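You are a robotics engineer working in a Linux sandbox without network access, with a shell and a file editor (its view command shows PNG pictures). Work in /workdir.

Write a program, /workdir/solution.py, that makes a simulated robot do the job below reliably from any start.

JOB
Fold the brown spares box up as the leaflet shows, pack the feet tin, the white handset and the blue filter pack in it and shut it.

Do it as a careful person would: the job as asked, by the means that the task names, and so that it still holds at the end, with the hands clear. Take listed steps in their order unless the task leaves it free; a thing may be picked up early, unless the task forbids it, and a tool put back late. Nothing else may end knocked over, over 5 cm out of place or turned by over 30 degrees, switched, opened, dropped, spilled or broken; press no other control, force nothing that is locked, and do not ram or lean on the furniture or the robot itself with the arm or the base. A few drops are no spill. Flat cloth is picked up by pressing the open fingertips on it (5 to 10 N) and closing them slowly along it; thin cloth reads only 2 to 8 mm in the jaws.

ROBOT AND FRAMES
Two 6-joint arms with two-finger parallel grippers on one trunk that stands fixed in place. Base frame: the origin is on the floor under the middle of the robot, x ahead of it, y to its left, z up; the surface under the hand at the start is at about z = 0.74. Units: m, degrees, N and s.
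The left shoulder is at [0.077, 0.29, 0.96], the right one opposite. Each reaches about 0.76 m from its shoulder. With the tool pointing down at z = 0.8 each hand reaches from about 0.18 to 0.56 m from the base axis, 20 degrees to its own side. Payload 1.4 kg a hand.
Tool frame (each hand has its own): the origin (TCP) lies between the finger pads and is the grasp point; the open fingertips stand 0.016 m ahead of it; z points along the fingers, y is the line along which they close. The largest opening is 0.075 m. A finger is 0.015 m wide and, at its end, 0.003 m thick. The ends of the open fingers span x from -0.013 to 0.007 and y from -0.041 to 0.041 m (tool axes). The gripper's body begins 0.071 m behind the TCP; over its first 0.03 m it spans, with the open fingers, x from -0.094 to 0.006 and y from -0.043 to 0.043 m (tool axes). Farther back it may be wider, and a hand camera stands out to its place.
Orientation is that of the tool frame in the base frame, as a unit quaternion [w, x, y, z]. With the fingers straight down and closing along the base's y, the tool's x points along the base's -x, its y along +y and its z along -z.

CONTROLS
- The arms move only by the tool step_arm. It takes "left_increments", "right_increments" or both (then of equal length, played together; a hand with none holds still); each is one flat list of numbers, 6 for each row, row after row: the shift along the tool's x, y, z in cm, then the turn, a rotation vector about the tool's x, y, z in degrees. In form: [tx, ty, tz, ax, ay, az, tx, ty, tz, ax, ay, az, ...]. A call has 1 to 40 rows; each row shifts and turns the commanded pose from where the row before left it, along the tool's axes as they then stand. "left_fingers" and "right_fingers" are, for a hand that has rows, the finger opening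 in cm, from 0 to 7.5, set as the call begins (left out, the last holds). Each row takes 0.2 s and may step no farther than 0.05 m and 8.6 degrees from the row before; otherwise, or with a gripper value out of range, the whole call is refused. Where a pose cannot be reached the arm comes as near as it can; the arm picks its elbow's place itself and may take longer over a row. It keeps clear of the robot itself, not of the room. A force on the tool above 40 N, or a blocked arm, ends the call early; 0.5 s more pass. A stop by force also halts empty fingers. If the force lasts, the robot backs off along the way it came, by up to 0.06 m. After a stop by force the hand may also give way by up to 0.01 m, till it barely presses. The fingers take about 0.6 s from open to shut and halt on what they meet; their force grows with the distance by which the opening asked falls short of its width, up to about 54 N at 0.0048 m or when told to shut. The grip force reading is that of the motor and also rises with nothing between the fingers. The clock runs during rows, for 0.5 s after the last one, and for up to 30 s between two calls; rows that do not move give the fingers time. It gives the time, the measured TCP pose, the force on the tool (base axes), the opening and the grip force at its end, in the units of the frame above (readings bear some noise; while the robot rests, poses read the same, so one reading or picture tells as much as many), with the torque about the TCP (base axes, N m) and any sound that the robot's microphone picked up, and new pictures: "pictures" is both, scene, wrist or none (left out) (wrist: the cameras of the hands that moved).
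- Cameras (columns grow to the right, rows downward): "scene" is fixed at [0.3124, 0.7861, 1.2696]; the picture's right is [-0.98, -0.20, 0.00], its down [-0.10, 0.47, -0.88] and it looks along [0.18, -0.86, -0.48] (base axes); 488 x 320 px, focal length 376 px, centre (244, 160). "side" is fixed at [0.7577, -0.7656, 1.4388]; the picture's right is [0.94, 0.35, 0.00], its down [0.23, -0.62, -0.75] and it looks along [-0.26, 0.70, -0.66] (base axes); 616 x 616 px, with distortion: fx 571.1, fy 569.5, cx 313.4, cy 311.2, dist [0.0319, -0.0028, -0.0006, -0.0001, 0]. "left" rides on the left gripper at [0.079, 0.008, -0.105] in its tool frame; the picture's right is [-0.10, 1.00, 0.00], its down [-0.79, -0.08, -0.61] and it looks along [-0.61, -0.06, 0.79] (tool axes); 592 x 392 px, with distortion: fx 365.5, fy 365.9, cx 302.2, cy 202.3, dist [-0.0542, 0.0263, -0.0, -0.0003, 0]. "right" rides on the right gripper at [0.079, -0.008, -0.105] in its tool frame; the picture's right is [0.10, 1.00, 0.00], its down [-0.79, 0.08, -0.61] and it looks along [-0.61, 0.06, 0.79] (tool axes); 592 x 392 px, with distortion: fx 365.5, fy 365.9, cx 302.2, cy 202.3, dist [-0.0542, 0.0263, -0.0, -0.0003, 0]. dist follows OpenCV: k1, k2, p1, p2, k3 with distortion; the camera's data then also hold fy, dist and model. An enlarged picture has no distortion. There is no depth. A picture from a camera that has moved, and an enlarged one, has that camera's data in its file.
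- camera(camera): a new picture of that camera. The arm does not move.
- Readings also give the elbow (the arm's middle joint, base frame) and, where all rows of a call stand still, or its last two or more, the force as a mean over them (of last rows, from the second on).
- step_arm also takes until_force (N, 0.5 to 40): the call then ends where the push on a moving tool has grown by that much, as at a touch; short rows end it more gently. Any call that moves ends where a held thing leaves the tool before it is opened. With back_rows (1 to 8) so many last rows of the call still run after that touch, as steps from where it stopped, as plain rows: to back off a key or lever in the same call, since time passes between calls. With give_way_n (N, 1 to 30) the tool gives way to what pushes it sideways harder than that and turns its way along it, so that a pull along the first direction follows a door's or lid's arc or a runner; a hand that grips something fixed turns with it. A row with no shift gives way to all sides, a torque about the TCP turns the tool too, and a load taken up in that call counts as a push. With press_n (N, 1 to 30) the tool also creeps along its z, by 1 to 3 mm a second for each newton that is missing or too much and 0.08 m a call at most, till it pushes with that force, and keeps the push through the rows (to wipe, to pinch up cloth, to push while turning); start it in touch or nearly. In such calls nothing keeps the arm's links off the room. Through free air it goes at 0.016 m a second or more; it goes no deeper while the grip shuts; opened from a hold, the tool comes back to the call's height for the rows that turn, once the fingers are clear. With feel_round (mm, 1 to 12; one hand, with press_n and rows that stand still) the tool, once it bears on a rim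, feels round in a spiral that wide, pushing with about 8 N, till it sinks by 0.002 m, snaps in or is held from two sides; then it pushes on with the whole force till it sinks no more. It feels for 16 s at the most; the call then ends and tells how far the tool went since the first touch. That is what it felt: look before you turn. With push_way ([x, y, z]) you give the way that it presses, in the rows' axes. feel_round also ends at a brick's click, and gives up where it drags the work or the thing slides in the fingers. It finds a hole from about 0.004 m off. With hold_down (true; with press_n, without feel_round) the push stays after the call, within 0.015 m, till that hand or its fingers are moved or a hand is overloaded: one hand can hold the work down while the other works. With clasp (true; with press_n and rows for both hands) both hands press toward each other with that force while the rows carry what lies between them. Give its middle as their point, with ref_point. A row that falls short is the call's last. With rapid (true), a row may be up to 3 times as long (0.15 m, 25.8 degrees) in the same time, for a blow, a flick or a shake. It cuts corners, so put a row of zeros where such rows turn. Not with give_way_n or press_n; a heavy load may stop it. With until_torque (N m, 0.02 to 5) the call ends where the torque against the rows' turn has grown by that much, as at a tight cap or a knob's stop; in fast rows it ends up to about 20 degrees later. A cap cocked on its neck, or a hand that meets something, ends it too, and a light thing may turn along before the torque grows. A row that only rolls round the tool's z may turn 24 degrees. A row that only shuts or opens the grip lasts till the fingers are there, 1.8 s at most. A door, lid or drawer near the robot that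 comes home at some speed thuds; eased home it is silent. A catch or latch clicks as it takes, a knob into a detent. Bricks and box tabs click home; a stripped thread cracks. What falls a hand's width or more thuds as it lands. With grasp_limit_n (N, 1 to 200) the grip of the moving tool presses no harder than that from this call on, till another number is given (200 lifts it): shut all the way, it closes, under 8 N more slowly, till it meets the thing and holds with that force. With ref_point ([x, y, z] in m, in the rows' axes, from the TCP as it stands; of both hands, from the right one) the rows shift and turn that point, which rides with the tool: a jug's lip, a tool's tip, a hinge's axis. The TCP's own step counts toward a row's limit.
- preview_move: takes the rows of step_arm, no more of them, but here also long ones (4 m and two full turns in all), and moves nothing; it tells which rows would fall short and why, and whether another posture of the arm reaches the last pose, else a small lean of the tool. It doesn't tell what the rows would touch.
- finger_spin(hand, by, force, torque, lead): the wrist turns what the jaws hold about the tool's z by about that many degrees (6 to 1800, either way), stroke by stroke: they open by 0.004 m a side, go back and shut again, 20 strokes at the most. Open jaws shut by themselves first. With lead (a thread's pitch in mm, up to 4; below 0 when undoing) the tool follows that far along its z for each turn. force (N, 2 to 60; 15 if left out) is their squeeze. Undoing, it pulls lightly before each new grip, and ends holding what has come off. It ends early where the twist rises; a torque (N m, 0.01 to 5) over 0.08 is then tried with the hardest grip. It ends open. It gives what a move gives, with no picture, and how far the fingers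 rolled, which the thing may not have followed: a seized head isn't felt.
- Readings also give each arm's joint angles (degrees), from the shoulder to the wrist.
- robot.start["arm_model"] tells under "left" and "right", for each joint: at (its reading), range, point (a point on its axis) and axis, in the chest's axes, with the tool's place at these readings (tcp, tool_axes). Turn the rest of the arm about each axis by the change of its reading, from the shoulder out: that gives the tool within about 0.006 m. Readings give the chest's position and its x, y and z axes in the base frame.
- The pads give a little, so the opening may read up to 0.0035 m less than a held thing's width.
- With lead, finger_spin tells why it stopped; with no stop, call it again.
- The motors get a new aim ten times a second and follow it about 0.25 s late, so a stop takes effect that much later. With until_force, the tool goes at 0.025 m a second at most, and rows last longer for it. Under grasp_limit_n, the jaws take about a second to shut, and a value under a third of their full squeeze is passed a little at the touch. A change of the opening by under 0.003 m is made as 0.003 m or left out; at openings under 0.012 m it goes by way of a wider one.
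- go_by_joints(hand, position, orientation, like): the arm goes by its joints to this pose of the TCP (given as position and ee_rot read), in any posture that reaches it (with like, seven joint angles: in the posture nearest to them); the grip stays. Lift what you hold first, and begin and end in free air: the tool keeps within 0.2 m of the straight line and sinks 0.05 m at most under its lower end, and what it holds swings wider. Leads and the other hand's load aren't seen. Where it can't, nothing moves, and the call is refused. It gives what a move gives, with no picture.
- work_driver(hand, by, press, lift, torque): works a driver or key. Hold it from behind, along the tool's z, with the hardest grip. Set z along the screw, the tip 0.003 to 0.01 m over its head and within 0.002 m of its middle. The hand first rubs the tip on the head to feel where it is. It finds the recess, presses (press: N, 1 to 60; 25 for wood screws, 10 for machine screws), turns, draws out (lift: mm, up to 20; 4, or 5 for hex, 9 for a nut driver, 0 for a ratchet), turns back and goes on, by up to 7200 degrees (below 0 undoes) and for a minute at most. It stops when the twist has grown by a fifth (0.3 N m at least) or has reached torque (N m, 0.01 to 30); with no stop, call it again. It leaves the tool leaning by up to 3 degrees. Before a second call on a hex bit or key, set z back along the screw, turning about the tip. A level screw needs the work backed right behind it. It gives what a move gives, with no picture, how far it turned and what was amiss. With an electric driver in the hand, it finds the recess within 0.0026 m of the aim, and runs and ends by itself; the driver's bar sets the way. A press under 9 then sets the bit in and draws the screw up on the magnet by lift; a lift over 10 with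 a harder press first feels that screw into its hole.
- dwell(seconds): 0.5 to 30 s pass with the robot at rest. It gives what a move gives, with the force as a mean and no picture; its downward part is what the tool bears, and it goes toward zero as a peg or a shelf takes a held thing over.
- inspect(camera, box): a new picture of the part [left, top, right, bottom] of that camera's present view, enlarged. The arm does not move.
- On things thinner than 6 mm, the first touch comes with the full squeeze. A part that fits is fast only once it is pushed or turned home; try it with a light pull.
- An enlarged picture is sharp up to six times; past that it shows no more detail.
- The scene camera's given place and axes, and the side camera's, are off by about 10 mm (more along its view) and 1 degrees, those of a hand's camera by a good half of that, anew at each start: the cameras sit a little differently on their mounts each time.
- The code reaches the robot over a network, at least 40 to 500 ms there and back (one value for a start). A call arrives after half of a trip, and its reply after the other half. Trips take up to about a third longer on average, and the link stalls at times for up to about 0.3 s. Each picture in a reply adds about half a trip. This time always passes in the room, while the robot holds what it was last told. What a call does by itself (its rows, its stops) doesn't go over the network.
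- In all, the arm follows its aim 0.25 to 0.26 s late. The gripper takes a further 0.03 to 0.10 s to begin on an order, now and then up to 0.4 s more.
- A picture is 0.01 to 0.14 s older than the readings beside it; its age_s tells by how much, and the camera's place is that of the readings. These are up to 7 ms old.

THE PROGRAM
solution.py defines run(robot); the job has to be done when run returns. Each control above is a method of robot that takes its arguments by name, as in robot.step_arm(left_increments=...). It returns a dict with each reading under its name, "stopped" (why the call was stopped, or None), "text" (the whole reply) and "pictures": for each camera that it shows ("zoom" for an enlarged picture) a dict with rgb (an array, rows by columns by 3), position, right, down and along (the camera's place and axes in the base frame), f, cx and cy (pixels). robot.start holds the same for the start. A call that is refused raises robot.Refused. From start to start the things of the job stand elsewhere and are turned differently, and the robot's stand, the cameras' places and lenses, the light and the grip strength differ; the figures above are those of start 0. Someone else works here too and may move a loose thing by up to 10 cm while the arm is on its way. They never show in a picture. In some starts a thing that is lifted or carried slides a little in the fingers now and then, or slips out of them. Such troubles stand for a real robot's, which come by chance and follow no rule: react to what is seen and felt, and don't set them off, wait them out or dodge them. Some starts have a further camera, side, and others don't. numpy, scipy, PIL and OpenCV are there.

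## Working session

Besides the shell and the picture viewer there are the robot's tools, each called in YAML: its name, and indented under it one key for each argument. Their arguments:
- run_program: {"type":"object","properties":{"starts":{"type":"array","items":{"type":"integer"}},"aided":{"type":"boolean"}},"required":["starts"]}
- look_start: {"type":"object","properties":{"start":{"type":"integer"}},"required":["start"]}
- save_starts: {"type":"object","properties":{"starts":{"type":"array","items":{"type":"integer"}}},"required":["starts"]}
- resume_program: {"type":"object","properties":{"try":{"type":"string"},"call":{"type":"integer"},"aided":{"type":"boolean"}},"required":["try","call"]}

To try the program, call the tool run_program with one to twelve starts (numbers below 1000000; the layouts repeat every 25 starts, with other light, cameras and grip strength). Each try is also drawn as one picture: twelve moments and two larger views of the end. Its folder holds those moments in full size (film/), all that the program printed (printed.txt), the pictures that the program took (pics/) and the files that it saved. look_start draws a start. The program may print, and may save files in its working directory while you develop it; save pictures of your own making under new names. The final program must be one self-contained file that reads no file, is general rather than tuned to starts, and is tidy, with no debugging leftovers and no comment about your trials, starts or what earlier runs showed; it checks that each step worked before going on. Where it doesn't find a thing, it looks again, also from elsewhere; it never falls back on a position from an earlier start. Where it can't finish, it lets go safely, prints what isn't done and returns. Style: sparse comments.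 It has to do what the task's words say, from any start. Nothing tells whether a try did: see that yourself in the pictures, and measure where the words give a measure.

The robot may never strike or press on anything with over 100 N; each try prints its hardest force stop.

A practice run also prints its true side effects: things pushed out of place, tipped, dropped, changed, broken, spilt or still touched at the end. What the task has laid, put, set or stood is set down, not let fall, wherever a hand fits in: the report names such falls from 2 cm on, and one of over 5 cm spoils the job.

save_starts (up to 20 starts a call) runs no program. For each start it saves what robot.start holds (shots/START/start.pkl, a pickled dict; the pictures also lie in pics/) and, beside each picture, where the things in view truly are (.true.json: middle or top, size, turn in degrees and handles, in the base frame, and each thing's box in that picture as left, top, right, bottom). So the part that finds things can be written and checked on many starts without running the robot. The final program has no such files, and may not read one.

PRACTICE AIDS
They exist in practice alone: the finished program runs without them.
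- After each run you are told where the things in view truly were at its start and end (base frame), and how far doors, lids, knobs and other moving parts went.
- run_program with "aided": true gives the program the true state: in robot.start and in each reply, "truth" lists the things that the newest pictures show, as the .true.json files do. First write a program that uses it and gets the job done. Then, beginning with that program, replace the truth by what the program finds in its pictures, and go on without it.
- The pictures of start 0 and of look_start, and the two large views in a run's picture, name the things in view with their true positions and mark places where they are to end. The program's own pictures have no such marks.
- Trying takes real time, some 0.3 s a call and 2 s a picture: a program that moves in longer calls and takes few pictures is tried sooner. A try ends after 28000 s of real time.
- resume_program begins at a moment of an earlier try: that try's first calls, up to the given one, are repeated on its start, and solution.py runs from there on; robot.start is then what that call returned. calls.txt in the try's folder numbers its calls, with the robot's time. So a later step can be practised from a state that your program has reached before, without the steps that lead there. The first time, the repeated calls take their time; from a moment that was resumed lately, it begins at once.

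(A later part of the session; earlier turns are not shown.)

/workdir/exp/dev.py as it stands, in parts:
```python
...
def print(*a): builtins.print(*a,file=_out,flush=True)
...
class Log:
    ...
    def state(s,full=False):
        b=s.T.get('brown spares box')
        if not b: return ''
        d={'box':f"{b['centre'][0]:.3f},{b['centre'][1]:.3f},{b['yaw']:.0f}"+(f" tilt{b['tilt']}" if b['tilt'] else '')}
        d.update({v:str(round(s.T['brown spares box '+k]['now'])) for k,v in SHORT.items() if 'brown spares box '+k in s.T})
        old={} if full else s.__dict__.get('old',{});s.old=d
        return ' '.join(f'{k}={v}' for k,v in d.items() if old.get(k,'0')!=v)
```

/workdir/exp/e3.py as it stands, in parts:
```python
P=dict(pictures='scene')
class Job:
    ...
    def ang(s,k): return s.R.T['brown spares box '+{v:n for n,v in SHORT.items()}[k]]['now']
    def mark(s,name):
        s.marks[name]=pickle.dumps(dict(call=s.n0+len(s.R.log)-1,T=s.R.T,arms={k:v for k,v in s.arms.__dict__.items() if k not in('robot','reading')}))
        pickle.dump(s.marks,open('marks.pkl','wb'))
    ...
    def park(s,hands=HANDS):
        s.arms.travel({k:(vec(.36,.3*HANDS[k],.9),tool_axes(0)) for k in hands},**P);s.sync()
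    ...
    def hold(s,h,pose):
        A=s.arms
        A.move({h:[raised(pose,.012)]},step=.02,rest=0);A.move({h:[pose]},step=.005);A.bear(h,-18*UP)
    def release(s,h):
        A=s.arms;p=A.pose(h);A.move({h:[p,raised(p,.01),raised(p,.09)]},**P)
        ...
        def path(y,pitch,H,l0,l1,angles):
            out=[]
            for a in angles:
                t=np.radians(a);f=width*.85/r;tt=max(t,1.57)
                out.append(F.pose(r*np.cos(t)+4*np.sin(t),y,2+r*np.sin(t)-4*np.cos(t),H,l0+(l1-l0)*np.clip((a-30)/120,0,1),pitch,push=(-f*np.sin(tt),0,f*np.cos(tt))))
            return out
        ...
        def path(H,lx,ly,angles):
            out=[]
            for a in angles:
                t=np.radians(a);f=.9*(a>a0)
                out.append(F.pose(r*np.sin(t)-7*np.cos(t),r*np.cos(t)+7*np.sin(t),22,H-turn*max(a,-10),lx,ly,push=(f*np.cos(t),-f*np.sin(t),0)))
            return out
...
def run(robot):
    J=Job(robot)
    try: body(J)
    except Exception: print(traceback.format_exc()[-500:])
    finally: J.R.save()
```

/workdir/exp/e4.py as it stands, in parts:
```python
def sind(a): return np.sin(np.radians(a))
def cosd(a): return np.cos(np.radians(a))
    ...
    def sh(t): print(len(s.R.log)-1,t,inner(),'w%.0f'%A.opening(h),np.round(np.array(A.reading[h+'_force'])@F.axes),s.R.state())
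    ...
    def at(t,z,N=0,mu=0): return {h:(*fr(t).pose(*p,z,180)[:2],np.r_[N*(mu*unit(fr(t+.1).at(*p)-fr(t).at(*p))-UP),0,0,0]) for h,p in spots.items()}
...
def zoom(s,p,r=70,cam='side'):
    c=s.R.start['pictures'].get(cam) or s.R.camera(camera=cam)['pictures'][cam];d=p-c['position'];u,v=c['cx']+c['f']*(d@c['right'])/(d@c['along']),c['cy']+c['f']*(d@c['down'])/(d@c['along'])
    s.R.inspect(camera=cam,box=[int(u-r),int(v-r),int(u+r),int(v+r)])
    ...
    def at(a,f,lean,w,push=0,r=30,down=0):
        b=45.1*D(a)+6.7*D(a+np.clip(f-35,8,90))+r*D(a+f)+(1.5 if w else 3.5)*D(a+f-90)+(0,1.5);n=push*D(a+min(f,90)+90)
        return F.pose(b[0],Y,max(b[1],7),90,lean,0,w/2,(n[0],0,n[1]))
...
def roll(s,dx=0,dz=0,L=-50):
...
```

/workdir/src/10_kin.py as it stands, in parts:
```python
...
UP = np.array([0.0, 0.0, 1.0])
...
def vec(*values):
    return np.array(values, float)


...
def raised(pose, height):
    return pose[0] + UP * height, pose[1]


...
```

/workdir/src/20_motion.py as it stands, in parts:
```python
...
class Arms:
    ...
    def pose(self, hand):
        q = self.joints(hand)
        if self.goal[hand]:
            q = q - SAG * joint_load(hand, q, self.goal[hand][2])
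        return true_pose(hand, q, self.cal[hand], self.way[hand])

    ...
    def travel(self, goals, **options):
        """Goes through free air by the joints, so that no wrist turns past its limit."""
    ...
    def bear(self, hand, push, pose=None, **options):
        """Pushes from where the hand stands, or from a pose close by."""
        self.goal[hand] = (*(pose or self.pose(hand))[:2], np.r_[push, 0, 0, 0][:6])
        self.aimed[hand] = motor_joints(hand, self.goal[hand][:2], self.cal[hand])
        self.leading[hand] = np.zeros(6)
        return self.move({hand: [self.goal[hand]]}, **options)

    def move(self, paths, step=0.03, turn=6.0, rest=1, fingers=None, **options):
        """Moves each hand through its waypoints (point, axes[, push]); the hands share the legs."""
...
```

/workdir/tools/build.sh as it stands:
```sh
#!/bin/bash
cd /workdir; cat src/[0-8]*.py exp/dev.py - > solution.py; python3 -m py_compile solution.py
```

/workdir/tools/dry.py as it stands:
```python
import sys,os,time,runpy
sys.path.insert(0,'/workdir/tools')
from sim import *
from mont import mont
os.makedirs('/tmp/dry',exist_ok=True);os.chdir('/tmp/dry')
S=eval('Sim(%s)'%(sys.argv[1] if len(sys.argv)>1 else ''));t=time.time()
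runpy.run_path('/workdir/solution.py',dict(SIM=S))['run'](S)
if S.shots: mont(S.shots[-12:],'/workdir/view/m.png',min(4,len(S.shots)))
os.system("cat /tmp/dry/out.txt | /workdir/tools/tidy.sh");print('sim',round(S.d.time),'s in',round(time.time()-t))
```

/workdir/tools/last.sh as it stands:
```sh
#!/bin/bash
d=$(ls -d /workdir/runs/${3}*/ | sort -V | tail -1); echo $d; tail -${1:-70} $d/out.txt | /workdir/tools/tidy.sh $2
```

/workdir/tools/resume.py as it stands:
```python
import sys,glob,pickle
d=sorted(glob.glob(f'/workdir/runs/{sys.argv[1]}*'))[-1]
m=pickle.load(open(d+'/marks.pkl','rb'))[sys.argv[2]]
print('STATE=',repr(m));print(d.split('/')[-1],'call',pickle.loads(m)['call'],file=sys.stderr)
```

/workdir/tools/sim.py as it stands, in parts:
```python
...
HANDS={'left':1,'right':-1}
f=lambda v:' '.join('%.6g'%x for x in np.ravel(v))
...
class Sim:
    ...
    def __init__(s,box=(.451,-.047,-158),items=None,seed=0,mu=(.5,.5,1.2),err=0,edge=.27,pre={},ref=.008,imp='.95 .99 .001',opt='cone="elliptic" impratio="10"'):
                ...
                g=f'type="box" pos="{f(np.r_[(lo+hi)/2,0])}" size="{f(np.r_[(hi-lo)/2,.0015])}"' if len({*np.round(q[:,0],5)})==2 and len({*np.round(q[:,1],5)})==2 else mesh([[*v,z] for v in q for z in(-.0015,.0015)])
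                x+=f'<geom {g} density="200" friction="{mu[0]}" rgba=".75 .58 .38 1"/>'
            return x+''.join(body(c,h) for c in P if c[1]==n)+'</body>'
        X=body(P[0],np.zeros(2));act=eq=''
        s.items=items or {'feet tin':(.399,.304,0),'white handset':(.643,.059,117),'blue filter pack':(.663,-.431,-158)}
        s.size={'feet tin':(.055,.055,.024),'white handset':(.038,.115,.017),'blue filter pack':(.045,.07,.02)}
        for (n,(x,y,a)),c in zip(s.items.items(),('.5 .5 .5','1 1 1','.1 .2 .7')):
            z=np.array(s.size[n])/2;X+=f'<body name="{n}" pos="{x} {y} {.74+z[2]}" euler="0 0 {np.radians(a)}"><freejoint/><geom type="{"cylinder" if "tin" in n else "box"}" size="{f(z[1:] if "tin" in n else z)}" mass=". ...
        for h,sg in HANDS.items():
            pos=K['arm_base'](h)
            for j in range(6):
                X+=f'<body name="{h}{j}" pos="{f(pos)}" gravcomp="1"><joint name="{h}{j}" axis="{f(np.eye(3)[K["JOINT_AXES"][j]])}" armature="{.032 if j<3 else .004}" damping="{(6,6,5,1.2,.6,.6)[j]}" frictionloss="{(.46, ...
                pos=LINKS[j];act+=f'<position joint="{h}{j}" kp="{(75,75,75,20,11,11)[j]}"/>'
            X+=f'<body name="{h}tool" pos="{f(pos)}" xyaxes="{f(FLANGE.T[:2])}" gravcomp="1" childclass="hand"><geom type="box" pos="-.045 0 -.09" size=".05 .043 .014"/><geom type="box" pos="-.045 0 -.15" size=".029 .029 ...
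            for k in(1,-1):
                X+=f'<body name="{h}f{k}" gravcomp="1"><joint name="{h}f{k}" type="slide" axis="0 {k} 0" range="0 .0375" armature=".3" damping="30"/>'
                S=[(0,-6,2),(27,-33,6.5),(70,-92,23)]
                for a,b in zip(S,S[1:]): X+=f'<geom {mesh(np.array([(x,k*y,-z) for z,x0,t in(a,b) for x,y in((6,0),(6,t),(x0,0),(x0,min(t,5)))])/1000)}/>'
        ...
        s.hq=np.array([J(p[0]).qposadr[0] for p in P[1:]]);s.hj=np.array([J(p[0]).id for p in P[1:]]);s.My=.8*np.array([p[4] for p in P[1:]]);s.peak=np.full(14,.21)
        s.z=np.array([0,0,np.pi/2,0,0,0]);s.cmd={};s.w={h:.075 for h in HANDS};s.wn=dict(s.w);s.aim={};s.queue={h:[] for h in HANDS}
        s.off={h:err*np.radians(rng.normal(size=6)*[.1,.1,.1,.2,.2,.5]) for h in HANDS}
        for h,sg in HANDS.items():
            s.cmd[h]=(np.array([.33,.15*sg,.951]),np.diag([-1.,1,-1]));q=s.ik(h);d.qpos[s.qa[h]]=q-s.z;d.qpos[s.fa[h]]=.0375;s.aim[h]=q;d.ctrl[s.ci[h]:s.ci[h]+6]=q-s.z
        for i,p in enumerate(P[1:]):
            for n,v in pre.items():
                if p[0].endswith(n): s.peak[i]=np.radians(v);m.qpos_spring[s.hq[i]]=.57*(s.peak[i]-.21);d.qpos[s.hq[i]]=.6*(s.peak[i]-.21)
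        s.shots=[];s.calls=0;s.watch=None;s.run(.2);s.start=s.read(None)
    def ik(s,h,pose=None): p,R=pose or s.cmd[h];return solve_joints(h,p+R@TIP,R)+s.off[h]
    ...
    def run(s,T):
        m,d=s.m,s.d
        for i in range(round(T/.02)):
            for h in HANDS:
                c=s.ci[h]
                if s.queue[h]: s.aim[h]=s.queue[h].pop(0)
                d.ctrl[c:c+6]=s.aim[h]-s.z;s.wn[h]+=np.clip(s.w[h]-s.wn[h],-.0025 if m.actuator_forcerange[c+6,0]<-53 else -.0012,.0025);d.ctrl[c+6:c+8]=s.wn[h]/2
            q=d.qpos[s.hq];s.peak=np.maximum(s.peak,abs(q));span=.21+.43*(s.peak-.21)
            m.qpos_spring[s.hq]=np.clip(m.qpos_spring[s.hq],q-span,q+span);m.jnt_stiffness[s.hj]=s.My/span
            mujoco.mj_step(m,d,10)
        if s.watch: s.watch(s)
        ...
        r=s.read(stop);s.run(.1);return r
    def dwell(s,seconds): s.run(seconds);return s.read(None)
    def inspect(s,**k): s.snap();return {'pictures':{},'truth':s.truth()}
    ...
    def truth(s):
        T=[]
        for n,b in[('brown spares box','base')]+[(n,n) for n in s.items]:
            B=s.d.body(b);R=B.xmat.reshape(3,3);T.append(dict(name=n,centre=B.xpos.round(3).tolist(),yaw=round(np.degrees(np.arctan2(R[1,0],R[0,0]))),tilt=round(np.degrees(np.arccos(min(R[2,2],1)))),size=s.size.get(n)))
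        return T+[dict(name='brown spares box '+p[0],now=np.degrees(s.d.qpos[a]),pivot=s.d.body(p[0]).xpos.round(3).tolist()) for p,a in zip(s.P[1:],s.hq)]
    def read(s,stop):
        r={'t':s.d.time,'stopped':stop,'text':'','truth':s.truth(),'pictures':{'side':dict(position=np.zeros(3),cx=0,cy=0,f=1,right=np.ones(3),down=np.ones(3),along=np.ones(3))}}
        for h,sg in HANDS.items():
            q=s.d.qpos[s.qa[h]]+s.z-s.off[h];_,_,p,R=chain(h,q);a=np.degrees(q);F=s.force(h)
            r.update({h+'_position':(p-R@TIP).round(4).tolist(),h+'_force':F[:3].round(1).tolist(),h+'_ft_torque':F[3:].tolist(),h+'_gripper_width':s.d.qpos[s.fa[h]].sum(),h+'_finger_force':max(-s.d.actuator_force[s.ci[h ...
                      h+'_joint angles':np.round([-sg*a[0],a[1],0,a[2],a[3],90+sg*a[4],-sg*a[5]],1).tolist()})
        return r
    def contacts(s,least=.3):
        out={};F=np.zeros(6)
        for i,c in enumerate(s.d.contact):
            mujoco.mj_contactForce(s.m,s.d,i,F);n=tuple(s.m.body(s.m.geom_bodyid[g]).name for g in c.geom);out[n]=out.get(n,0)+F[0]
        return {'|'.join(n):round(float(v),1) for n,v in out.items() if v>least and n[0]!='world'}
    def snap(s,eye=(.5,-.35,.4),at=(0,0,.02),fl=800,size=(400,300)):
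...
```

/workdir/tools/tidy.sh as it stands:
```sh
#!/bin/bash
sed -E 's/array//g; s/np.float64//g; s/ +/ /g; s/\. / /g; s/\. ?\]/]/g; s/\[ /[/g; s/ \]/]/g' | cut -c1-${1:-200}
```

resume_program:
  try: "042_start0"
  call: 670
  aided: true

```text
start 0: the program ran to its end; ended at 724 s after 40 calls; force stops 0; side effects: none; picture: runs/043_start0/film.png
truly, at the start (base frame, m): brown spares box middle [0.451, -0.047, 0.742], turned -158.0 degrees; feet tin middle [0.399, 0.304, 0.752], turned -49.0 degrees; brown spares box inside top [0.451, -0.048, 0.744], turned -158.0 degrees; white handset middle [0.643, 0.059, 0.748], turned 117.0 degrees; blue filter pack middle [0.663, -0.431, 0.75], turned -158.0 degrees; brown spares box right back ear middle [0.39, -0.188, 0.742], turned to -0.0 degrees (shut 90.0, open 0.0); brown spares box inner wall middle [0.391, 0.102, 0.742], turned to -0.0 degrees (shut 90.0, open 0.0); brown spares box right side middle [0.349, -0.088, 0.742], turned to 0.1 degrees (shut 90.0, open 0.0); brown spares box wall top middle [0.4, 0.079, 0.742], turned to -0.0 degrees (shut 90.0, open 0.0); brown spares box right front ear middle [0.308, 0.016, 0.742], turned to 0.0 degrees (shut 90.0, open 0.0); brown spares box front wall middle [0.41, 0.055, 0.742], turned to -0.0 degrees (shut 90.0, open 0.0); brown spares box right lid wing middle [0.44, -0.285, 0.742], turned to 0.0 degrees (shut 90.0, open 0.0); brown spares box back wall middle [0.492, -0.148, 0.742], turned to 0.0 degrees (shut 90.0, open 0.0); brown spares box left front ear middle [0.51, 0.098, 0.743], turned to -0.0 degrees (shut 90.0, open 0.0); brown spares box lid middle [0.531, -0.245, 0.742], turned to -0.0 degrees (shut 90.0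, open 0.0); brown spares box left back ear middle [0.592, -0.107, 0.743], turned to -0.0 degrees (shut 90.0, open 0.0)
truly, at the end (base frame, m): brown spares box middle [0.371, 0.036, 0.742], turned 179.0 degrees; feet tin middle [0.399, 0.304, 0.752], turned -49.0 degrees; brown spares box inside top [0.371, 0.035, 0.743], turned 179.0 degrees; white handset middle [0.643, 0.059, 0.748], turned 117.0 degrees; blue filter pack middle [0.663, -0.431, 0.75], turned -158.0 degrees; brown spares box lid flap middle [0.364, -0.257, 0.76], turned to 93.9 degrees (shut 90.0, open 0.0); brown spares box lid middle [0.366, -0.177, 0.742], turned to -0.0 degrees (shut 90.0, open 0.0); brown spares box left lid wing middle [0.449, -0.182, 0.759], turned to 87.3 degrees (shut 90.0, open 0.0); brown spares box right lid wing middle [0.283, -0.178, 0.759], turned to 85.7 degrees (shut 90.0, open 0.0); brown spares box wall top middle [0.372, 0.12, 0.787], turned to 89.4 degrees (shut 90.0, open 0.0); brown spares box front wall middle [0.372, 0.123, 0.764], turned to 89.3 degrees (shut 90.0, open 0.0); brown spares box inner wall middle [0.372, 0.116, 0.764], turned to 89.7 degrees (shut 90.0, open 0.0); brown spares box right front ear middle [0.314, 0.121, 0.764], turned to 89.6 degrees (shut 90.0, open 0.0); brown spares box left front ear middle [0.431, 0.119, 0.764], turned to 89.6 degrees (shut 90.0, open 0.0); folded orange t-shirt middle [0.433, -0.508, 0.771], turned -89.0 degrees; folded orange t-shirt middle [0.431, -0.505, 0.75], turned -91.0 degrees
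truly, parts that move: brown spares box right back ear turns from 90 (shut) to 0 (open) degrees: -0 at the start, -41.5 to 147.4 on the way, 78.1 at the end; brown spares box inner wall turns from 90 (shut) to 0 (open) degrees: -0 at the start, -0.1 to 110.8 on the way, 89.7 at the end; brown spares box right side turns from 90 (shut) to 0 (open) degrees: 0.1 at the start, 0.1 to 152.9 on the way, 89.1 at the end; brown spares box wall top turns from 90 (shut) to 0 (open) degrees: -0 at the start, -0 to 97.5 on the way, 89.4 at the end; brown spares box right front ear turns from 90 (shut) to 0 (open) degrees: 0 at the start, -41.1 to 149.5 on the way, 89.6 at the end; brown spares box front wall turns from 90 (shut) to 0 (open) degrees: -0 at the start, -0.1 to 92.1 on the way, 89.3 at the end; brown spares box right lid wing turns from 90 (shut) to 0 (open) degrees: 0 at the start, 0 to 85.7 on the way, 85.7 at the end; brown spares box back wall turns from 90 (shut) to 0 (open) degrees: 0 at the start, 0 to 0 on the way, 0 at the end
```

```bash
cd /workdir; tools/last.sh 90
```

```text
/workdir/runs/043_start0/
hard [-2.6 -23.7 2.8] w8.6 26.9 [0.2 1.7 4.4] [90.0, 69.3, 110.8, 89.6, 89.6] []
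4 [-2.1 -23.2 3.1] w8.6 27.5 [-0.7 -0.6 -0.2] [90.0, 69.4, 110.7, 89.6, 89.6] []
7 [-2.1 -23.2 3.1] w8.6 27.7 [-0 -0.1 0.5] [90.0, 69.4, 110.7, 89.6, 89.6] []
10 [-2.8 -23.6 3.3] w10.8 5.5 [0.2 -0.1 -0.2] [89.8, 69.7, 108.2, 89.6, 89.7] []
13 [-3.6 -23.4 3.2] w13.8 1.1 [-1 -1.2 -0.2] [89.4, 69.6, 104.7, 89.6, 89.6] []
10 [-2.2 -23.7 3.2] w13.0 0.1 [-0.2 -0.5 -0.6] [89.8, 71.4, 107.2, 89.6, 89.6] []
7 [-2 -23.5 3.2] w8.6 25.0 [0.4 -0.2 0.9] [89.9, 72.5, 107.8, 89.6, 89.6] []
10 [-1.8 -23.4 3.2] w10.0 2.4 [-0 -0.4 -0.2] [89.8, 72.9, 106.5, 89.6, 89.6] []
open [-1.8 -23.4 3.2] w40.0 0.1 [0.4 -0.7 0.4] [89.7, 73.0, 105.7, 89.6, 89.6] []
up [-3.4 -18.5 69.3] w40.0 0.0 [0.7 1.1 -0.4] [89.7, 73.1, 105.6, 89.6, 89.7] []
over [-2 -0.7 60.5] w0.0 41.1 [0.1 0.6 1.3] [89.6, 73.4, 105.4, 89.6, 89.7] []
on [-2.7 0.5 51.5] w0.0 41.5 [-0.1 -0.3 1.7] [89.6, 73.5, 105.3, 89.6, 89.7] []
8 [-1.7 -0.5 51.3] w0.0 41.4 [-0.6 0.2 4.2] [89.6, 74.3, 104.5, 89.6, 89.7] []
 [28] heard click, click
16 [-2.1 -0.6 50.9] w0.0 40.8 [-1.1 3.6 15.6] [89.5, 80.6, 98.4, 89.6, 89.6] ['heard: click, click']
24 [-1.1 -2.5 49.9] w0.0 41.7 [-1.2 1.6 20.7] [89.4, 84.6, 94.4, 89.5, 89.6] []
30 [-0.8 -2.8 49.1] w0.0 41.6 [-1.5 3 27.2] [89.5, 89.2, 89.9, 89.6, 89.6] []
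off [-1.3 -2.9 138.2] w0.0 41.9 [0.4 -0.3 -1.8] [89.3, 89.4, 89.7, 89.6, 89.6] []
park [177.8 -17.9 159.9] w0.0 41.3 [0.2 3.1 -0.8] [89.3, 89.4, 89.7, 89.6, 89.6] []
```

```bash
cd /workdir
python3 - <<'E'
import re
s=open('tools/sim.py').read()
s=s.replace("pre={},","pre={},latch=False,")
s=s.replace("        s.shots=[];","""        s.latched=False;s.heard=None;s.hi={p[0]:i for i,p in enumerate(P[1:])};s.wi=[s.hi[n] for n in('front wall','wall top','inner wall')]
        if latch:
            for n,i in s.hi.items():
                if n.endswith(('side','front ear','front wall','top','inner wall')): d.qpos[s.hq[i]]=np.pi/2
        s.shots=[];""")
s=s.replace("            mujoco.mj_step(m,d,10)","""            a=np.degrees(q[s.wi])
            if not s.latched and a[1]>78 and abs(a.sum()-270)<4 and abs(a[0]-90)<5: s.latched=True;s.heard='click, click'
            if s.latched: m.qpos_spring[s.hq[s.wi]]=np.pi/2;m.jnt_stiffness[s.hj[s.wi]]=3
            mujoco.mj_step(m,d,10)""")
s=s.replace("        for h,sg in HANDS.items():\n            q=s.d.qpos[s.qa[h]]+s.z-s.off[h]","        if s.heard: r['heard']=s.heard;s.heard=None\n        for h,sg in HANDS.items():\n            q=s.d.qpos[s.qa[h]]+s.z-s.off[h]")
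s=s.replace("    def dwell(","""    def go_by_joints(s,hand,position,orientation,like=None):
        q=s.ik(hand);s.cmd[hand]=(np.array(position),Rotation.from_quat(np.roll(orientation,-1)).as_matrix());s.queue[hand]=list(np.linspace(q,s.ik(hand),40));s.run(1.2);return s.read(None)
    def dwell(""")
open('tools/sim.py','w').write(s)
E
cat > exp/b4.py <<'E'
def body(J):
    A=J.arms;h,o='right','left';B=J.box;D=lambda a:vec(cosd(a),sind(a));X=20
    def Z(): zoom(J,B.at(0,20,70),100) if 'SIM' not in globals() else SIM.snap(eye=(-.7,-.2,.2),at=(0,.05,.1),fl=600,size=(330,250))
    def on(a,r,d,lean,f=(0,0)):
        p=(86.5,1.5)+45.2*D(min(a,90))+r*D(a)+d*D(a+90);n=f[0]*D(a+90)+f[1]*D(a)
        return B.pose(X,*p,180,0,lean,push=(0,*n))
    def go(W,**k): A.move({h:W},step=.012,**k,**P);J.sh('l',h,B)
    H=B.pose(0,-45,2,180,0,28)
    A.travel({o:raised(H,.09),h:raised(on(0,163,18,0),.07)},fingers={h:36,o:0},grasp_limit_n=200);J.hold(o,H)
    go([on(0,163,18,0)]);go([on(0,163,18,0)],fingers={h:0},grasp_limit_n=20,rest=3)
    def flap(a,lean):
        p=(86.5,1.5)+208.2*D(a)+18*D(90+lean);n=.8*D(a+90)
        return B.pose(X,*p,180,0,lean,push=(0,*n))
    go([flap(a,a*.5) for a in (10,20,30,40)]);go([flap(a,a*.5) for a in (50,60,70)]);Z()
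    go([flap(a,a*.5+b)[:2] for a,b in ((55,5),(38,15))]);go([A.goal[h]],fingers={h:36},rest=2);go([on(38,163,70,34)]);Z();J.mark('ajar')
    go([on(36,205,50,0),on(36,195,0,-20),on(25,165,0,-35)],fingers={h:0})
    go([on(a,r,-3,l,(.8,0)) for a,r,l in ((32,160,-38),(45,156,-35),(60,152,-30),(75,150,-25),(90,150,-20))]);Z();J.mark('up')
    for a in (110,125,138): go([on(a-7,152,-3,-20,(.9,.5)),on(a,152,-3,-20,(.9,.5))])
    Z();J.mark('half')
    p=A.pose(o);A.move({o:[p,B.pose(0,-60,35,180,0,28),B.pose(0,-90,70,180,0,28),B.pose(0,-220,130,180,0,10)]},**P);J.sh('o')
    for a in (150,160,166,170,175,180): go([on(a,152,-3,-15,(1,0))])
    Z();J.mark('down')
    for N in (5,10,16):
        A.bear(h,-N*UP,rest=2,**P);J.sh(N,h,B)
    J.release(h);J.park();print(J.R.state(1));J.mark('shut');Z()
E
cat exp/e3.py exp/e4.py exp/b4.py | tools/build.sh; python3 tools/dry.py "box=(.371,.036,179),mu=(.8,.5,1),latch=True,pre={'side':152,'ear':147,'wing':160,'flap':168}"
```

```text
10 l [19.8 294.9 20.4] w36 [-0.4 -0.4 1.7] box=0.371,0.036,179 tilt2 sR=89 sL=89 feR=90 feL=90 beR=81 beL=81 fw=89 wt=91 iw=90 bw=-2 lid=-1 wR=89 wL=89 fl=94
12 l [19.8 294 20.3] w2 [-0.4 -0.6 1.6] box=0.371,0.037,179 tilt2 fl=91
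14 l [20.7 239.1 151.9] w2 [3 1.9 -2] box=0.371,0.039,179 tilt2 beR=82 beL=82 bw=29 lid=10 fl=69
,h,B)
 ~~~~~~^^^^^^^^^^^^^^^^^^^^^^^^^
 File "/workdir/solution.py", line 328, in move
 commands[h].append(self.lead(h, between(last[h], to[h], t), push))
 ~~~~~~~~~^^^^^^^^^^^^^^^^^^^^^^^^^^^^^^^^^^^^^
 File "/workdir/solution.py", line 277, in lead
 raise Failed(f"a pose of the {hand} hand is out of reach {pose[0]} {np.degrees(q)}")
<run_path>.Failed: a pose of the right hand is out of reach [0.3 -0.2 0.9] [35 36.8 68.9 92.3 -22.8 40]

sim 13 s in 1
```

View /workdir/view/m.png

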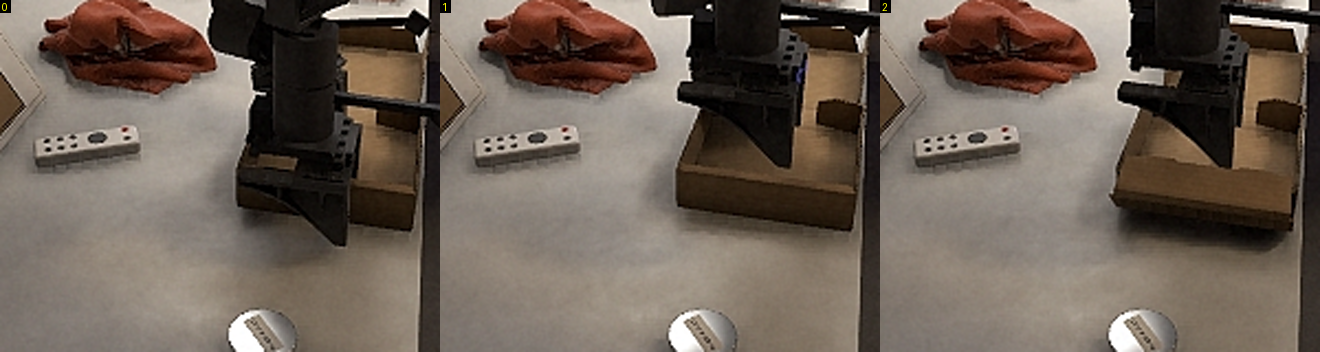

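```bash
cd /workdir; sed -i 's/181\.7/181.2/g; s/184\.6/184.0/g' tools/sim.py
sed -i 's/return B.pose(X,\*p,180,0,lean,push=(0,\*n))/return B.pose(X,*p,180,-min(p[1]\/8,20),lean,push=(0,*n))/' exp/b4.py
cat exp/e3.py exp/e4.py exp/b4.py | tools/build.sh; python3 tools/dry.py "box=(.371,.036,179),mu=(.8,.5,1),latch=True,pre={'side':152,'ear':147,'wing':160,'flap':168}"
```

```text
10 l [19.8 295.2 20.3] w36 [-0.4 -0.4 1.7] box=0.371,0.036,179 tilt2 sR=89 sL=89 feR=90 feL=90 beR=81 beL=81 fw=89 wt=91 iw=90 bw=-2 lid=-1 wR=89 wL=89 fl=94
12 l [19.7 294 20.3] w2 [-0.3 -0.6 1.6] box=0.371,0.037,179 tilt2 fl=91
14 l [25.4 240.9 151.3] w2 [1.8 1.8 -2.3] box=0.368,0.037,177 tilt2 beR=82 beL=82 bw=28 lid=11 fl=69
,h,B)
 ~~~~~~^^^^^^^^^^^^^^^^^^^^^^^^^
 File "/workdir/solution.py", line 328, in move
 commands[h].append(self.lead(h, between(last[h], to[h], t), push))
 ~~~~~~~~~^^^^^^^^^^^^^^^^^^^^^^^^^^^^^^^^^^^^^
 File "/workdir/solution.py", line 277, in lead
 raise Failed(f"a pose of the {hand} hand is out of reach {pose[0]} {np.degrees(q)}")
<run_path>.Failed: a pose of the right hand is out of reach [0.3 -0.1 0.9] [45.2 33.1 71.4 90.3 -36.1 57.5]

sim 13 s in 1
```

```bash
cd /workdir; python3 - <<'E'
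s=open('exp/b4.py').read()
s=s.replace("go([flap(a,a*.5) for a in (50,60,70)])","go([flap(a,22) for a in (50,60)])").replace("for a,b in ((55,5),(38,15))","for a,b in ((45,0),(28,8))").replace("on(38,163,70,34)","on(28,163,70,22)")
s=s.replace("go([on(36,205,50,0),on(36,195,0,-20),on(25,165,0,-35)]","go([on(26,205,50,0),on(26,195,0,-20),on(14,165,0,-40)]").replace("((32,160,-38),","((22,162,-42),(32,160,-40),")
open('exp/b4.py','w').write(s)
import sys;sys.path.insert(0,'tools')
from sim import *
S=Sim(box=(.371,.036,179),mu=(.8,.5,1),latch=True,pre={'side':152,'ear':147,'wing':160,'flap':168});S.run(1);print(S.truth()[0],S.contacts())
E
cat exp/e3.py exp/e4.py exp/b4.py | tools/build.sh; python3 tools/dry.py "box=(.371,.036,179),mu=(.8,.5,1),latch=True,pre={'side':152,'ear':147,'wing':160,'flap':168}"
```

```text
{'name': 'brown spares box', 'centre': [0.371, 0.036, 0.741], 'yaw': 179, 'tilt': 0, 'size': None} {'base|inner wall': 1.4, 'right front ear|inner wall': 0.4, 'left front ear|inner wall': 0.4}
10 l [19.8 295.2 20.3] w36 [-0.4 -0.4 1.7] box=0.371,0.036,179 tilt2 sR=89 sL=89 feR=90 feL=90 beR=81 beL=81 fw=89 wt=91 iw=90 bw=-2 lid=-1 wR=89 wL=89 fl=94
12 l [19.7 294 20.3] w2 [-0.3 -0.6 1.6] box=0.371,0.037,179 tilt2 fl=91
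14 l [25.4 240.9 151.3] w2 [1.8 1.8 -2.3] box=0.368,0.037,177 tilt2 beR=82 beL=82 bw=28 lid=11 fl=69
16 l [27.3 186.4 197] w2 [3.2 4.6 -0.9] box=0.367,0.038,177 tilt1 beR=86 beL=86 bw=50 lid=9 fl=53
18 l [31.1 262 113.1] w2 [1.7 -0.8 1.1] box=0.368,0.039,177 tilt1 beR=83 beL=83 bw=25 lid=2 fl=84
20 l [26 262 112.5] w36 [0.5 -0.1 1.1] box=0.368,0.039,177 bw=13 lid=-2 fl=86
22 l [19.9 237.2 160.2] w36 [-0.3 0.7 -1.6] box=0.368,0.040,177
24 l [20.2 290.6 52.2] w-3 [2.4 -1.8 0.5] 
26 l [20.5 85.9 198.9] w-3 [2 1.9 -1.2] bw=15 lid=1 fl=94
28 l [21.5 33.1 193.6] w-3 [1.8 2.2 -0.3] 
30 l [21.9 -2 175.1] w-3 [1.8 2.5 -0.2] 
32 l [21.5 -27 151.7] w-3 [1.9 2.6 0] 
34 o box=0.368,0.041,177 fw=90
36 l [21.7 -44.4 123.4] w-3 [2.3 3.5 -0.6] 
38 l [20.9 -54.7 99] w-3 [2.3 3.3 0.2] 
40 l [21 -58.9 83.3] w-3 [2.7 3 0.4] 
42 l [21.2 -60.5 72.5] w-3 [2.7 3 0.5] 
44 l [21.4 -61.6 59.4] w-3 [2.8 3.1 0.6] 
46 l [21.6 -61.8 45.9] w-3 [2.8 3.1 0.8] 
48 5 [21.1 -61 45.2] w-3 [0.2 0.2 1.2] 
50 10 [27 -46.5 21] w-3 [0.3 0.3 0.9] 
52 16 [31.5 -33.8 3.2] w-2 [0.4 0.4 13.3] 
box=0.368,0.041,177 sR=89 sL=89 feR=90 feL=90 beR=83 beL=83 fw=90 wt=91 iw=90 bw=15 lid=1 wR=89 wL=89 fl=94
sim 56 s in 5
```

```bash
cd /workdir; python3 - <<'E'
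s=open('exp/b4.py').read()
i=s.index("    go([on(26,205");j=s.index("    for a in (110")
s=s[:i]+"""    def under(a,l,f=.8,off=6):
        t=max(270+l,180+a);v=20*D(t-a)+off*D(t-a+90);return on(a,163+v[0],v[1],l,(f,0))
    go([on(26,205,50,0),on(22,195,0,-20),under(10,-40,0,20)],fingers={h:0})
    go([under(a,l) for a,l in ((12,-40),(22,-40),(32,-40),(45,-36),(60,-30),(75,-25),(90,-20))]);Z();J.mark('up')
"""+s[j:].replace("152","148")
open('exp/b4.py','w').write(s)
E
cat exp/e3.py exp/e4.py exp/b4.py | tools/build.sh; python3 tools/dry.py "box=(.371,.036,179),mu=(.8,.5,1),latch=True,pre={'side':152,'ear':147,'wing':160,'flap':168}" | tail -17
```

```text
24 l [20.1 294.2 9.4] w-3 [2.4 -1.8 0.9] 
26 l [16.5 92.5 191.7] w-2 [1.3 2.6 -1] box=0.368,0.040,176 beR=89 beL=89 bw=80 lid=11
28 l [17.5 38.9 189.1] w-2 [1.4 3.2 -0.2] beR=90 beL=90 bw=90 lid=17
30 l [16.7 3.4 173] w-2 [1.3 3.3 0.2] box=0.368,0.041,176 lid=32
32 l [16.2 -22.7 151.9] w-2 [1.5 3.3 0.6] box=0.367,0.041,176 lid=45
34 o fw=90
36 l [18.2 -43.5 126.7] w-3 [2 3.3 0.4] box=0.365,0.044,175 lid=58
38 l [18.2 -54.1 103] w-3 [2.2 3.3 1.1] lid=68
40 l [18.1 -58.4 88] w-3 [2.5 3 1.3] bw=89 lid=75
42 l [17.8 -61 81.3] w-3 [3.3 4.1 2.7] bw=90 lid=77
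44 l [16.8 -69 83.2] w-2 [4.8 6.3 7] box=0.366,0.045,175 tilt5 bw=91 lid=76
46 l [15.6 -76.8 84.7] w-2 [4.9 6.3 10.3] box=0.366,0.046,174 tilt9 fw=89 fl=84
48 5 [15.4 -76.3 84.4] w-2 [0.1 1.5 5.2] box=0.366,0.046,174 tilt8 fl=83
50 10 [16.1 -65.8 80.3] w-3 [0.4 3 8.8] box=0.366,0.046,174 lid=77 fl=81
52 16 [16.4 -61.7 77.9] w-2 [-0 0.5 12.4] beR=89 beL=89 bw=85 lid=83 fl=71
box=0.367,0.044,173 sR=89 sL=89 feR=90 feL=90 beR=85 beL=85 fw=90 wt=90 iw=90 bw=40 lid=44 wR=89 wL=89 fl=82
sim 57 s in 6
```

```bash
cd /workdir; python3 - <<'E'
s=open('exp/b4.py').read()
i=s.index("    p=A.pose(o)");j=s.index("    Z();J.mark('down')")
s=s[:i]+"""    T=lambda y,z,f=0:B.pose(0,y,z,180,0,30,push=(0,f,0))
    p=A.pose(o);A.move({o:[p,T(-60,35),T(-90,75),T(-130,85)]},**P);J.sh('o')
    for a in (150,161): go([on(a,148,-3,-20,(1,0))])
    A.move({o:[T(-95,70),T(-68,70,2)]},step=.008,**P);J.sh('tuck',o,B);Z()
    A.move({o:[T(-70,52,2)],h:[on(169,147,-3,-20,(1,0))]},step=.005,**P);J.sh('tuck',o,B)
    go([on(173,147,-3,-20,(1,0))]);A.move({o:[T(-85,58),T(-150,100)]},**P)
    for a in (176,180): go([on(a,148,-3,-15,(1,0))])
"""+s[j:]
open('exp/b4.py','w').write(s)
E
cat exp/e3.py exp/e4.py exp/b4.py | tools/build.sh; python3 tools/dry.py "box=(.371,.036,179),mu=(.8,.5,1),latch=True,pre={'side':152,'ear':147,'wing':160,'flap':168}" | tail -13; (python3 tools/resume.py 043 wall; cat exp/e3.py exp/e4.py exp/b4.py) | tools/build.sh
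```

```text
34 o fw=90 lid=46
36 l [17.4 -41.6 126.1] w-3 [1.8 3 1] lid=58
38 l [17.4 -53.5 100.2] w-3 [2 3 1.3] lid=69
40 tuck [0.9 -67.8 70] w-3 [2.7 -2.6 0.5] lid=70 fl=120
42 tuck [0.6 -68.2 51.8] w-3 [-0.4 -0.7 0.8] beR=89 beL=89 bw=87 lid=79
44 l [17.3 -59.9 75.4] w-2 [2.5 3.6 3.5] beR=90 beL=90 bw=89 lid=81
48 l [17.1 -62 61.9] w-2 [2.6 3.7 0.9] lid=86 fl=95
50 l [17.3 -61.7 50.8] w-3 [2.7 3.2 1.5] beR=89 beL=89 wt=90 bw=88 lid=91
52 5 [17.3 -61.7 50.8] w-2 [0.1 0 1.9] 
54 10 [18.3 -56.9 42.3] w-2 [-0.1 -0.5 9] bw=87 lid=95
56 16 [18.4 -56.9 42.2] w-2 [0 -0.4 12.2] bw=88
box=0.369,0.040,176 sR=89 sL=89 feR=90 feL=90 beR=85 beL=85 fw=90 wt=90 iw=90 bw=42 lid=50 wR=89 wL=89 fl=87
sim 61 s in 6043_start0 call 708
```

resume_program:
  try: "043_start0"
  call: 708
  aided: true

```text
start 0: the program ran to its end; ended at 808 s after 74 calls; force stops 0; side effects: none; picture: runs/044_start0/film.png
truly, at the start (base frame, m): brown spares box middle [0.451, -0.047, 0.742], turned -158.0 degrees; feet tin middle [0.399, 0.304, 0.752], turned -49.0 degrees; brown spares box inside top [0.451, -0.048, 0.744], turned -158.0 degrees; white handset middle [0.643, 0.059, 0.748], turned 117.0 degrees; blue filter pack middle [0.663, -0.431, 0.75], turned -158.0 degrees; brown spares box right back ear middle [0.39, -0.188, 0.742], turned to -0.0 degrees (shut 90.0, open 0.0); brown spares box inner wall middle [0.391, 0.102, 0.742], turned to -0.0 degrees (shut 90.0, open 0.0); brown spares box right side middle [0.349, -0.088, 0.742], turned to 0.1 degrees (shut 90.0, open 0.0); brown spares box wall top middle [0.4, 0.079, 0.742], turned to -0.0 degrees (shut 90.0, open 0.0); brown spares box right front ear middle [0.308, 0.016, 0.742], turned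 to 0.0 degrees (shut 90.0, open 0.0); brown spares box front wall middle [0.41, 0.055, 0.742], turned to -0.0 degrees (shut 90.0, open 0.0); brown spares box right lid wing middle [0.44, -0.285, 0.742], turned to 0.0 degrees (shut 90.0, open 0.0); brown spares box back wall middle [0.492, -0.148, 0.742], turned to 0.0 degrees (shut 90.0, open 0.0); brown spares box left front ear middle [0.51, 0.098, 0.743], turned to -0.0 degrees (shut 90.0, open 0.0); brown spares box lid middle [0.531, -0.245, 0.742], turned to -0.0 degrees (shut 90.0, open 0.0); brown spares box left back ear middle [0.592, -0.107, 0.743], turned to -0.0 degrees (shut 90.0, open 0.0)
truly, at the end (base frame, m): brown spares box middle [0.367, 0.042, 0.741], turned 178.0 degrees; feet tin middle [0.399, 0.304, 0.752], turned -49.0 degrees; brown spares box inside top [0.367, 0.04, 0.743], turned 178.0 degrees; white handset middle [0.643, 0.059, 0.748], turned 117.0 degrees; blue filter pack middle [0.663, -0.431, 0.75], turned -158.0 degrees; brown spares box lid flap middle [0.357, -0.228, 0.833], turned to 83.8 degrees (shut 90.0, open 0.0); brown spares box lid middle [0.36, -0.162, 0.779], turned to 27.3 degrees (shut 90.0, open 0.0); brown spares box left lid wing middle [0.443, -0.16, 0.796], turned to 87.3 degrees (shut 90.0, open 0.0); brown spares box right lid wing middle [0.277, -0.154, 0.796], turned to 85.6 degrees (shut 90.0, open 0.0); brown spares box wall top middle [0.37, 0.125, 0.786], turned to 90.8 degrees (shut 90.0, open 0.0); brown spares box front wall middle [0.371, 0.129, 0.764], turned to 89.3 degrees (shut 90.0, open 0.0); brown spares box right front ear middle [0.312, 0.127, 0.764], turned to 89.6 degrees (shut 90.0, open 0.0); brown spares box inner wall middle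 [0.37, 0.121, 0.764], turned to 88.3 degrees (shut 90.0, open 0.0); folded orange t-shirt middle [0.433, -0.508, 0.771], turned -89.0 degrees; folded orange t-shirt middle [0.431, -0.505, 0.75], turned -91.0 degrees; brown spares box back wall middle [0.363, -0.067, 0.741], turned to -0.0 degrees (shut 90.0, open 0.0)
truly, parts that move: brown spares box right back ear turns from 90 (shut) to 0 (open) degrees: -0 at the start, -0 to 78.1 on the way, 78 at the end; brown spares box inner wall turns from 90 (shut) to 0 (open) degrees: -0 at the start, -0 to 110.8 on the way, 88.3 at the end; brown spares box right side turns from 90 (shut) to 0 (open) degrees: 0.1 at the start, 0.1 to 89.2 on the way, 89.2 at the end; brown spares box wall top turns from 90 (shut) to 0 (open) degrees: -0 at the start, -0 to 90.8 on the way, 90.8 at the end; brown spares box right front ear turns from 90 (shut) to 0 (open) degrees: 0 at the start, 0 to 89.6 on the way, 89.6 at the end; brown spares box front wall turns from 90 (shut) to 0 (open) degrees: -0 at the start, -0 to 90 on the way, 89.3 at the end; brown spares box right lid wing turns from 90 (shut) to 0 (open) degrees: 0 at the start, 0 to 85.7 on the way, 85.6 at the end; brown spares box back wall turns from 90 (shut) to 0 (open) degrees: 0 at the start, -3.5 to 0 on the way, -0 at the end
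```

```bash
cd /workdir; tools/last.sh 40
```

```text
/workdir/runs/044_start0/
10 l [20.1 293.5 19.8] w36 [-0.3 0.1 1.3] box=0.371,0.036,179 sR=89 sL=89 feR=90 feL=90 beR=78 beL=75 fw=89 wt=90 iw=90 wR=86 wL=87 fl=94
12 l [20.3 294.6 18.7] w2 [0.6 0.4 4] box=0.371,0.037,179 fl=90
14 l [20.5 244.8 152.8] w3 [0.5 3.2 0.9] box=0.370,0.037,178 tilt5 lid=22 fl=69
16 l [22.1 186.2 197] w3 [-0.2 3 -1.8] box=0.369,0.038,178 tilt5 lid=47 fl=44
20 l [24.9 264.1 116.1] w3 [0.3 -0.3 1.2] box=0.369,0.038,178 tilt4 lid=24 fl=82
22 l [20.7 264.3 114.5] w36 [0.2 0.4 1.5] lid=18
24 l [19.6 236.1 158.1] w36 [-0.4 0.2 -2.1] beL=76
28 l [20.3 294.2 8] w0 [2 -0.7 0.2] box=0.369,0.039,178 tilt3
30 l [19.9 88.1 192.1] w0 [1.6 2.5 -0.7] wt=91 iw=88 bw=-4 lid=30
34 l [22.4 34.5 189.8] w0 [1.3 1.7 -0.9] box=0.368,0.040,178 tilt2
36 l [24.4 -0.4 171.1] w0 [2.3 2.3 -0.4] 
38 l [24.4 -21.9 147.4] w0 [2.1 2.5 -0.1] 
42 o box=0.367,0.042,178 bw=-2 lid=29
44 l [22.8 -38.5 119.9] w0 [2.3 2.7 -0.2] 
46 l [22.6 -49.5 93.3] w0 [2.5 1.8 -0.5] 
48 tuck [1.6 -65.9 73] w0 [2.2 -1.3 0.4] 
52 tuck [1.3 -65.9 56] w0 [-0.2 0.2 1.5] 
54 l [22.2 -57.4 63.9] w0 [2.4 2.5 0.5] 
58 l [21.9 -62.3 57.6] w0 [2.1 2.9 -0.2] 
60 l [21.4 -59 46.3] w0 [2.6 2.1 0.7] 
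64 5 [21.7 -57.5 44] w0 [2 0.9 0.6] 
66 10 [26.9 -44.8 21.8] w0 [0.7 0 0.1] 
68 16 [31.3 -34.4 6.5] w0 [0.2 0.1 11.7] bw=0 lid=27
box=0.367,0.042,178 sR=89 sL=89 feR=90 feL=90 beR=78 beL=76 fw=89 wt=91 iw=88 lid=27 wR=86 wL=87 fl=84
```

```bash
cd /workdir
python3 - <<'E'
s=open('exp/b4.py').read()
s=s.replace("H=B.pose(0,-45,2,180,0,28)","H=B.pose(0,-18,2,180,0,28)")
s=s.replace("n=.8*D(a+90)","n=.8*D(a+90)+4*D(a)")
s=s.replace("go([flap(a,22) for a in (50,60)])","go([flap(a,l) for a,l in ((50,20),(60,18),(70,14),(76,12))])").replace("for a,b in ((45,0),(28,8))","for a,b in ((55,-8),(38,3))").replace("on(28,163,70,22)","on(38,163,70,22)")
s=s.replace("go([on(26,205,50,0),on(22,195,0,-20),under(10,-40,0,20)]","go([on(36,205,50,0),on(32,195,0,-20),under(22,-45,0,20)]")
s=s.replace("((12,-40),(22,-40),(32,-40),(45,-36),(60,-30),(75,-25),(90,-20))","((26,-45),(35,-45),(45,-42),(60,-34),(75,-26),(90,-20))")
s=s.replace("v=20*D(t-a)","v=(34-a/8)*D(t-a)")
s=s.replace("for a in (110,125,138): go([on(a-7,148,-3,-20,(.9,.5)),on(a,148,-3,-20,(.9,.5))])","for a,r in ((110,144),(126,147)): go([on(a-7,r-1,-3,-20,(.9,.5)),on(a,r,-3,-20,(.9,.5))])")
s=s.replace("[p,T(-60,35),T(-90,75)","[p,T(-40,35),T(-75,75)").replace("for a in (150,161)","for a in (138,150,161)")
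open('exp/b4.py','w').write(s)
E
cat exp/e3.py exp/e4.py exp/b4.py | tools/build.sh; python3 tools/dry.py "box=(.371,.036,179),mu=(.8,.5,1),latch=True,pre={'side':152,'ear':147,'wing':160,'flap':168}" | cut -c1-130 | sed 's/\[[^]]*\]//g' | tr '\n' '|'; (python3 tools/resume.py 043 wall; cat exp/e3.py exp/e4.py exp/b4.py) | tools/build.sh
```

```text
10 l  w36  box=0.371,0.036,179 sR=89 sL=89 feR=90 feL=90 beR=81 beL=81 fw=90 wt=90 iw=90 wR=89 wL=|12 l  w2  fl=90|14 l  w3  box=0.370,0.035,178 beR=83 beL=83 bw=33 lid=9 fl=66|16 l  w1  box=0.369,0.034,177 beR=88 beL=88 bw=70 lid=7 fl=25|18 l  w2  beR=84 beL=84 bw=36 lid=1 fl=75|20 l  w36  beR=83 beL=83 bw=23 lid=-2 fl=83|22 l  w36  |24 l  w-2  box=0.369,0.035,177 bw=12 lid=-6 fl=126|26 l  w-3  bw=25 lid=-2 fl=90|28 l  w-3  |30 l  w-3  |32 o |34 l  w-3  |36 l  w-3  |38 l  w-3  |40 tuck  w-3  |42 tuck  w-3  |44 l  w-3  |48 l  w-3  |50 l  w-3  |52 5  w-3  |54 10  w-3  |56 16  w-2  |box=0.369,0.035,177 sR=89 sL=89 feR=90 feL=90 beR=83 beL=83 fw=90 wt=90 iw=90 bw=25 lid=-2 wR=89 wL=89 fl=90|sim 61 s in 5|043_start0 call 708
```

```bash
cd /workdir; python3 - <<'E'
s=open('exp/b4.py').read()
s=s.replace("go([on(36,205,50,0),on(32,195,0,-20),under(22,-45,0,20)]","a0=J.ang('bw')+J.ang('lid');go([on(36,205,50,0),on(a0,200,0,-30),on(a0-10,195,0,-45),under(a0-2,-45,0,12)]")
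s=s.replace("((26,-45),(35,-45),","((a0+2,-45),(a0+10,-45),")
open('exp/b4.py','w').write(s)
E
cat exp/e3.py exp/e4.py exp/b4.py | tools/build.sh; python3 tools/dry.py "box=(.371,.036,179),mu=(.8,.5,1),latch=True,pre={'side':152,'ear':147,'wing':160,'flap':168}" | cut -c1-130 | sed 's/\[[^]]*\]//g' | tail -n +8| tr '\n' '|'; (python3 tools/resume.py 043 wall; cat exp/e3.py exp/e4.py exp/b4.py) | tools/build.sh
```

```text
24 l  w-3  |26 l  w-2  beR=89 beL=89 bw=82 lid=10|28 l  w-2  box=0.369,0.035,177 beR=90 beL=90 bw=90 lid=19|30 l  w-2  bw=91 lid=35|32 o box=0.369,0.035,177 tilt1 bw=90|34 l  w-2  box=0.369,0.035,177 lid=47|36 l  w-2  lid=59|38 l  w-3  lid=70|40 tuck  w-3  lid=71 fl=113|42 tuck  w-3  box=0.368,0.035,177 bw=89 lid=78|44 l  w-2  bw=90 lid=81|48 l  w-3  lid=85 fl=95|50 l  w-3  lid=89|52 5  w-2  |54 10  w-2  beR=89 beL=89 bw=88 lid=94|56 16  w-2  |box=0.370,0.034,176 sR=89 sL=89 feR=90 feL=90 beR=85 beL=85 fw=90 wt=90 iw=90 bw=41 lid=49 wR=89 wL=89 fl=87|sim 62 s in 5|043_start0 call 708
```

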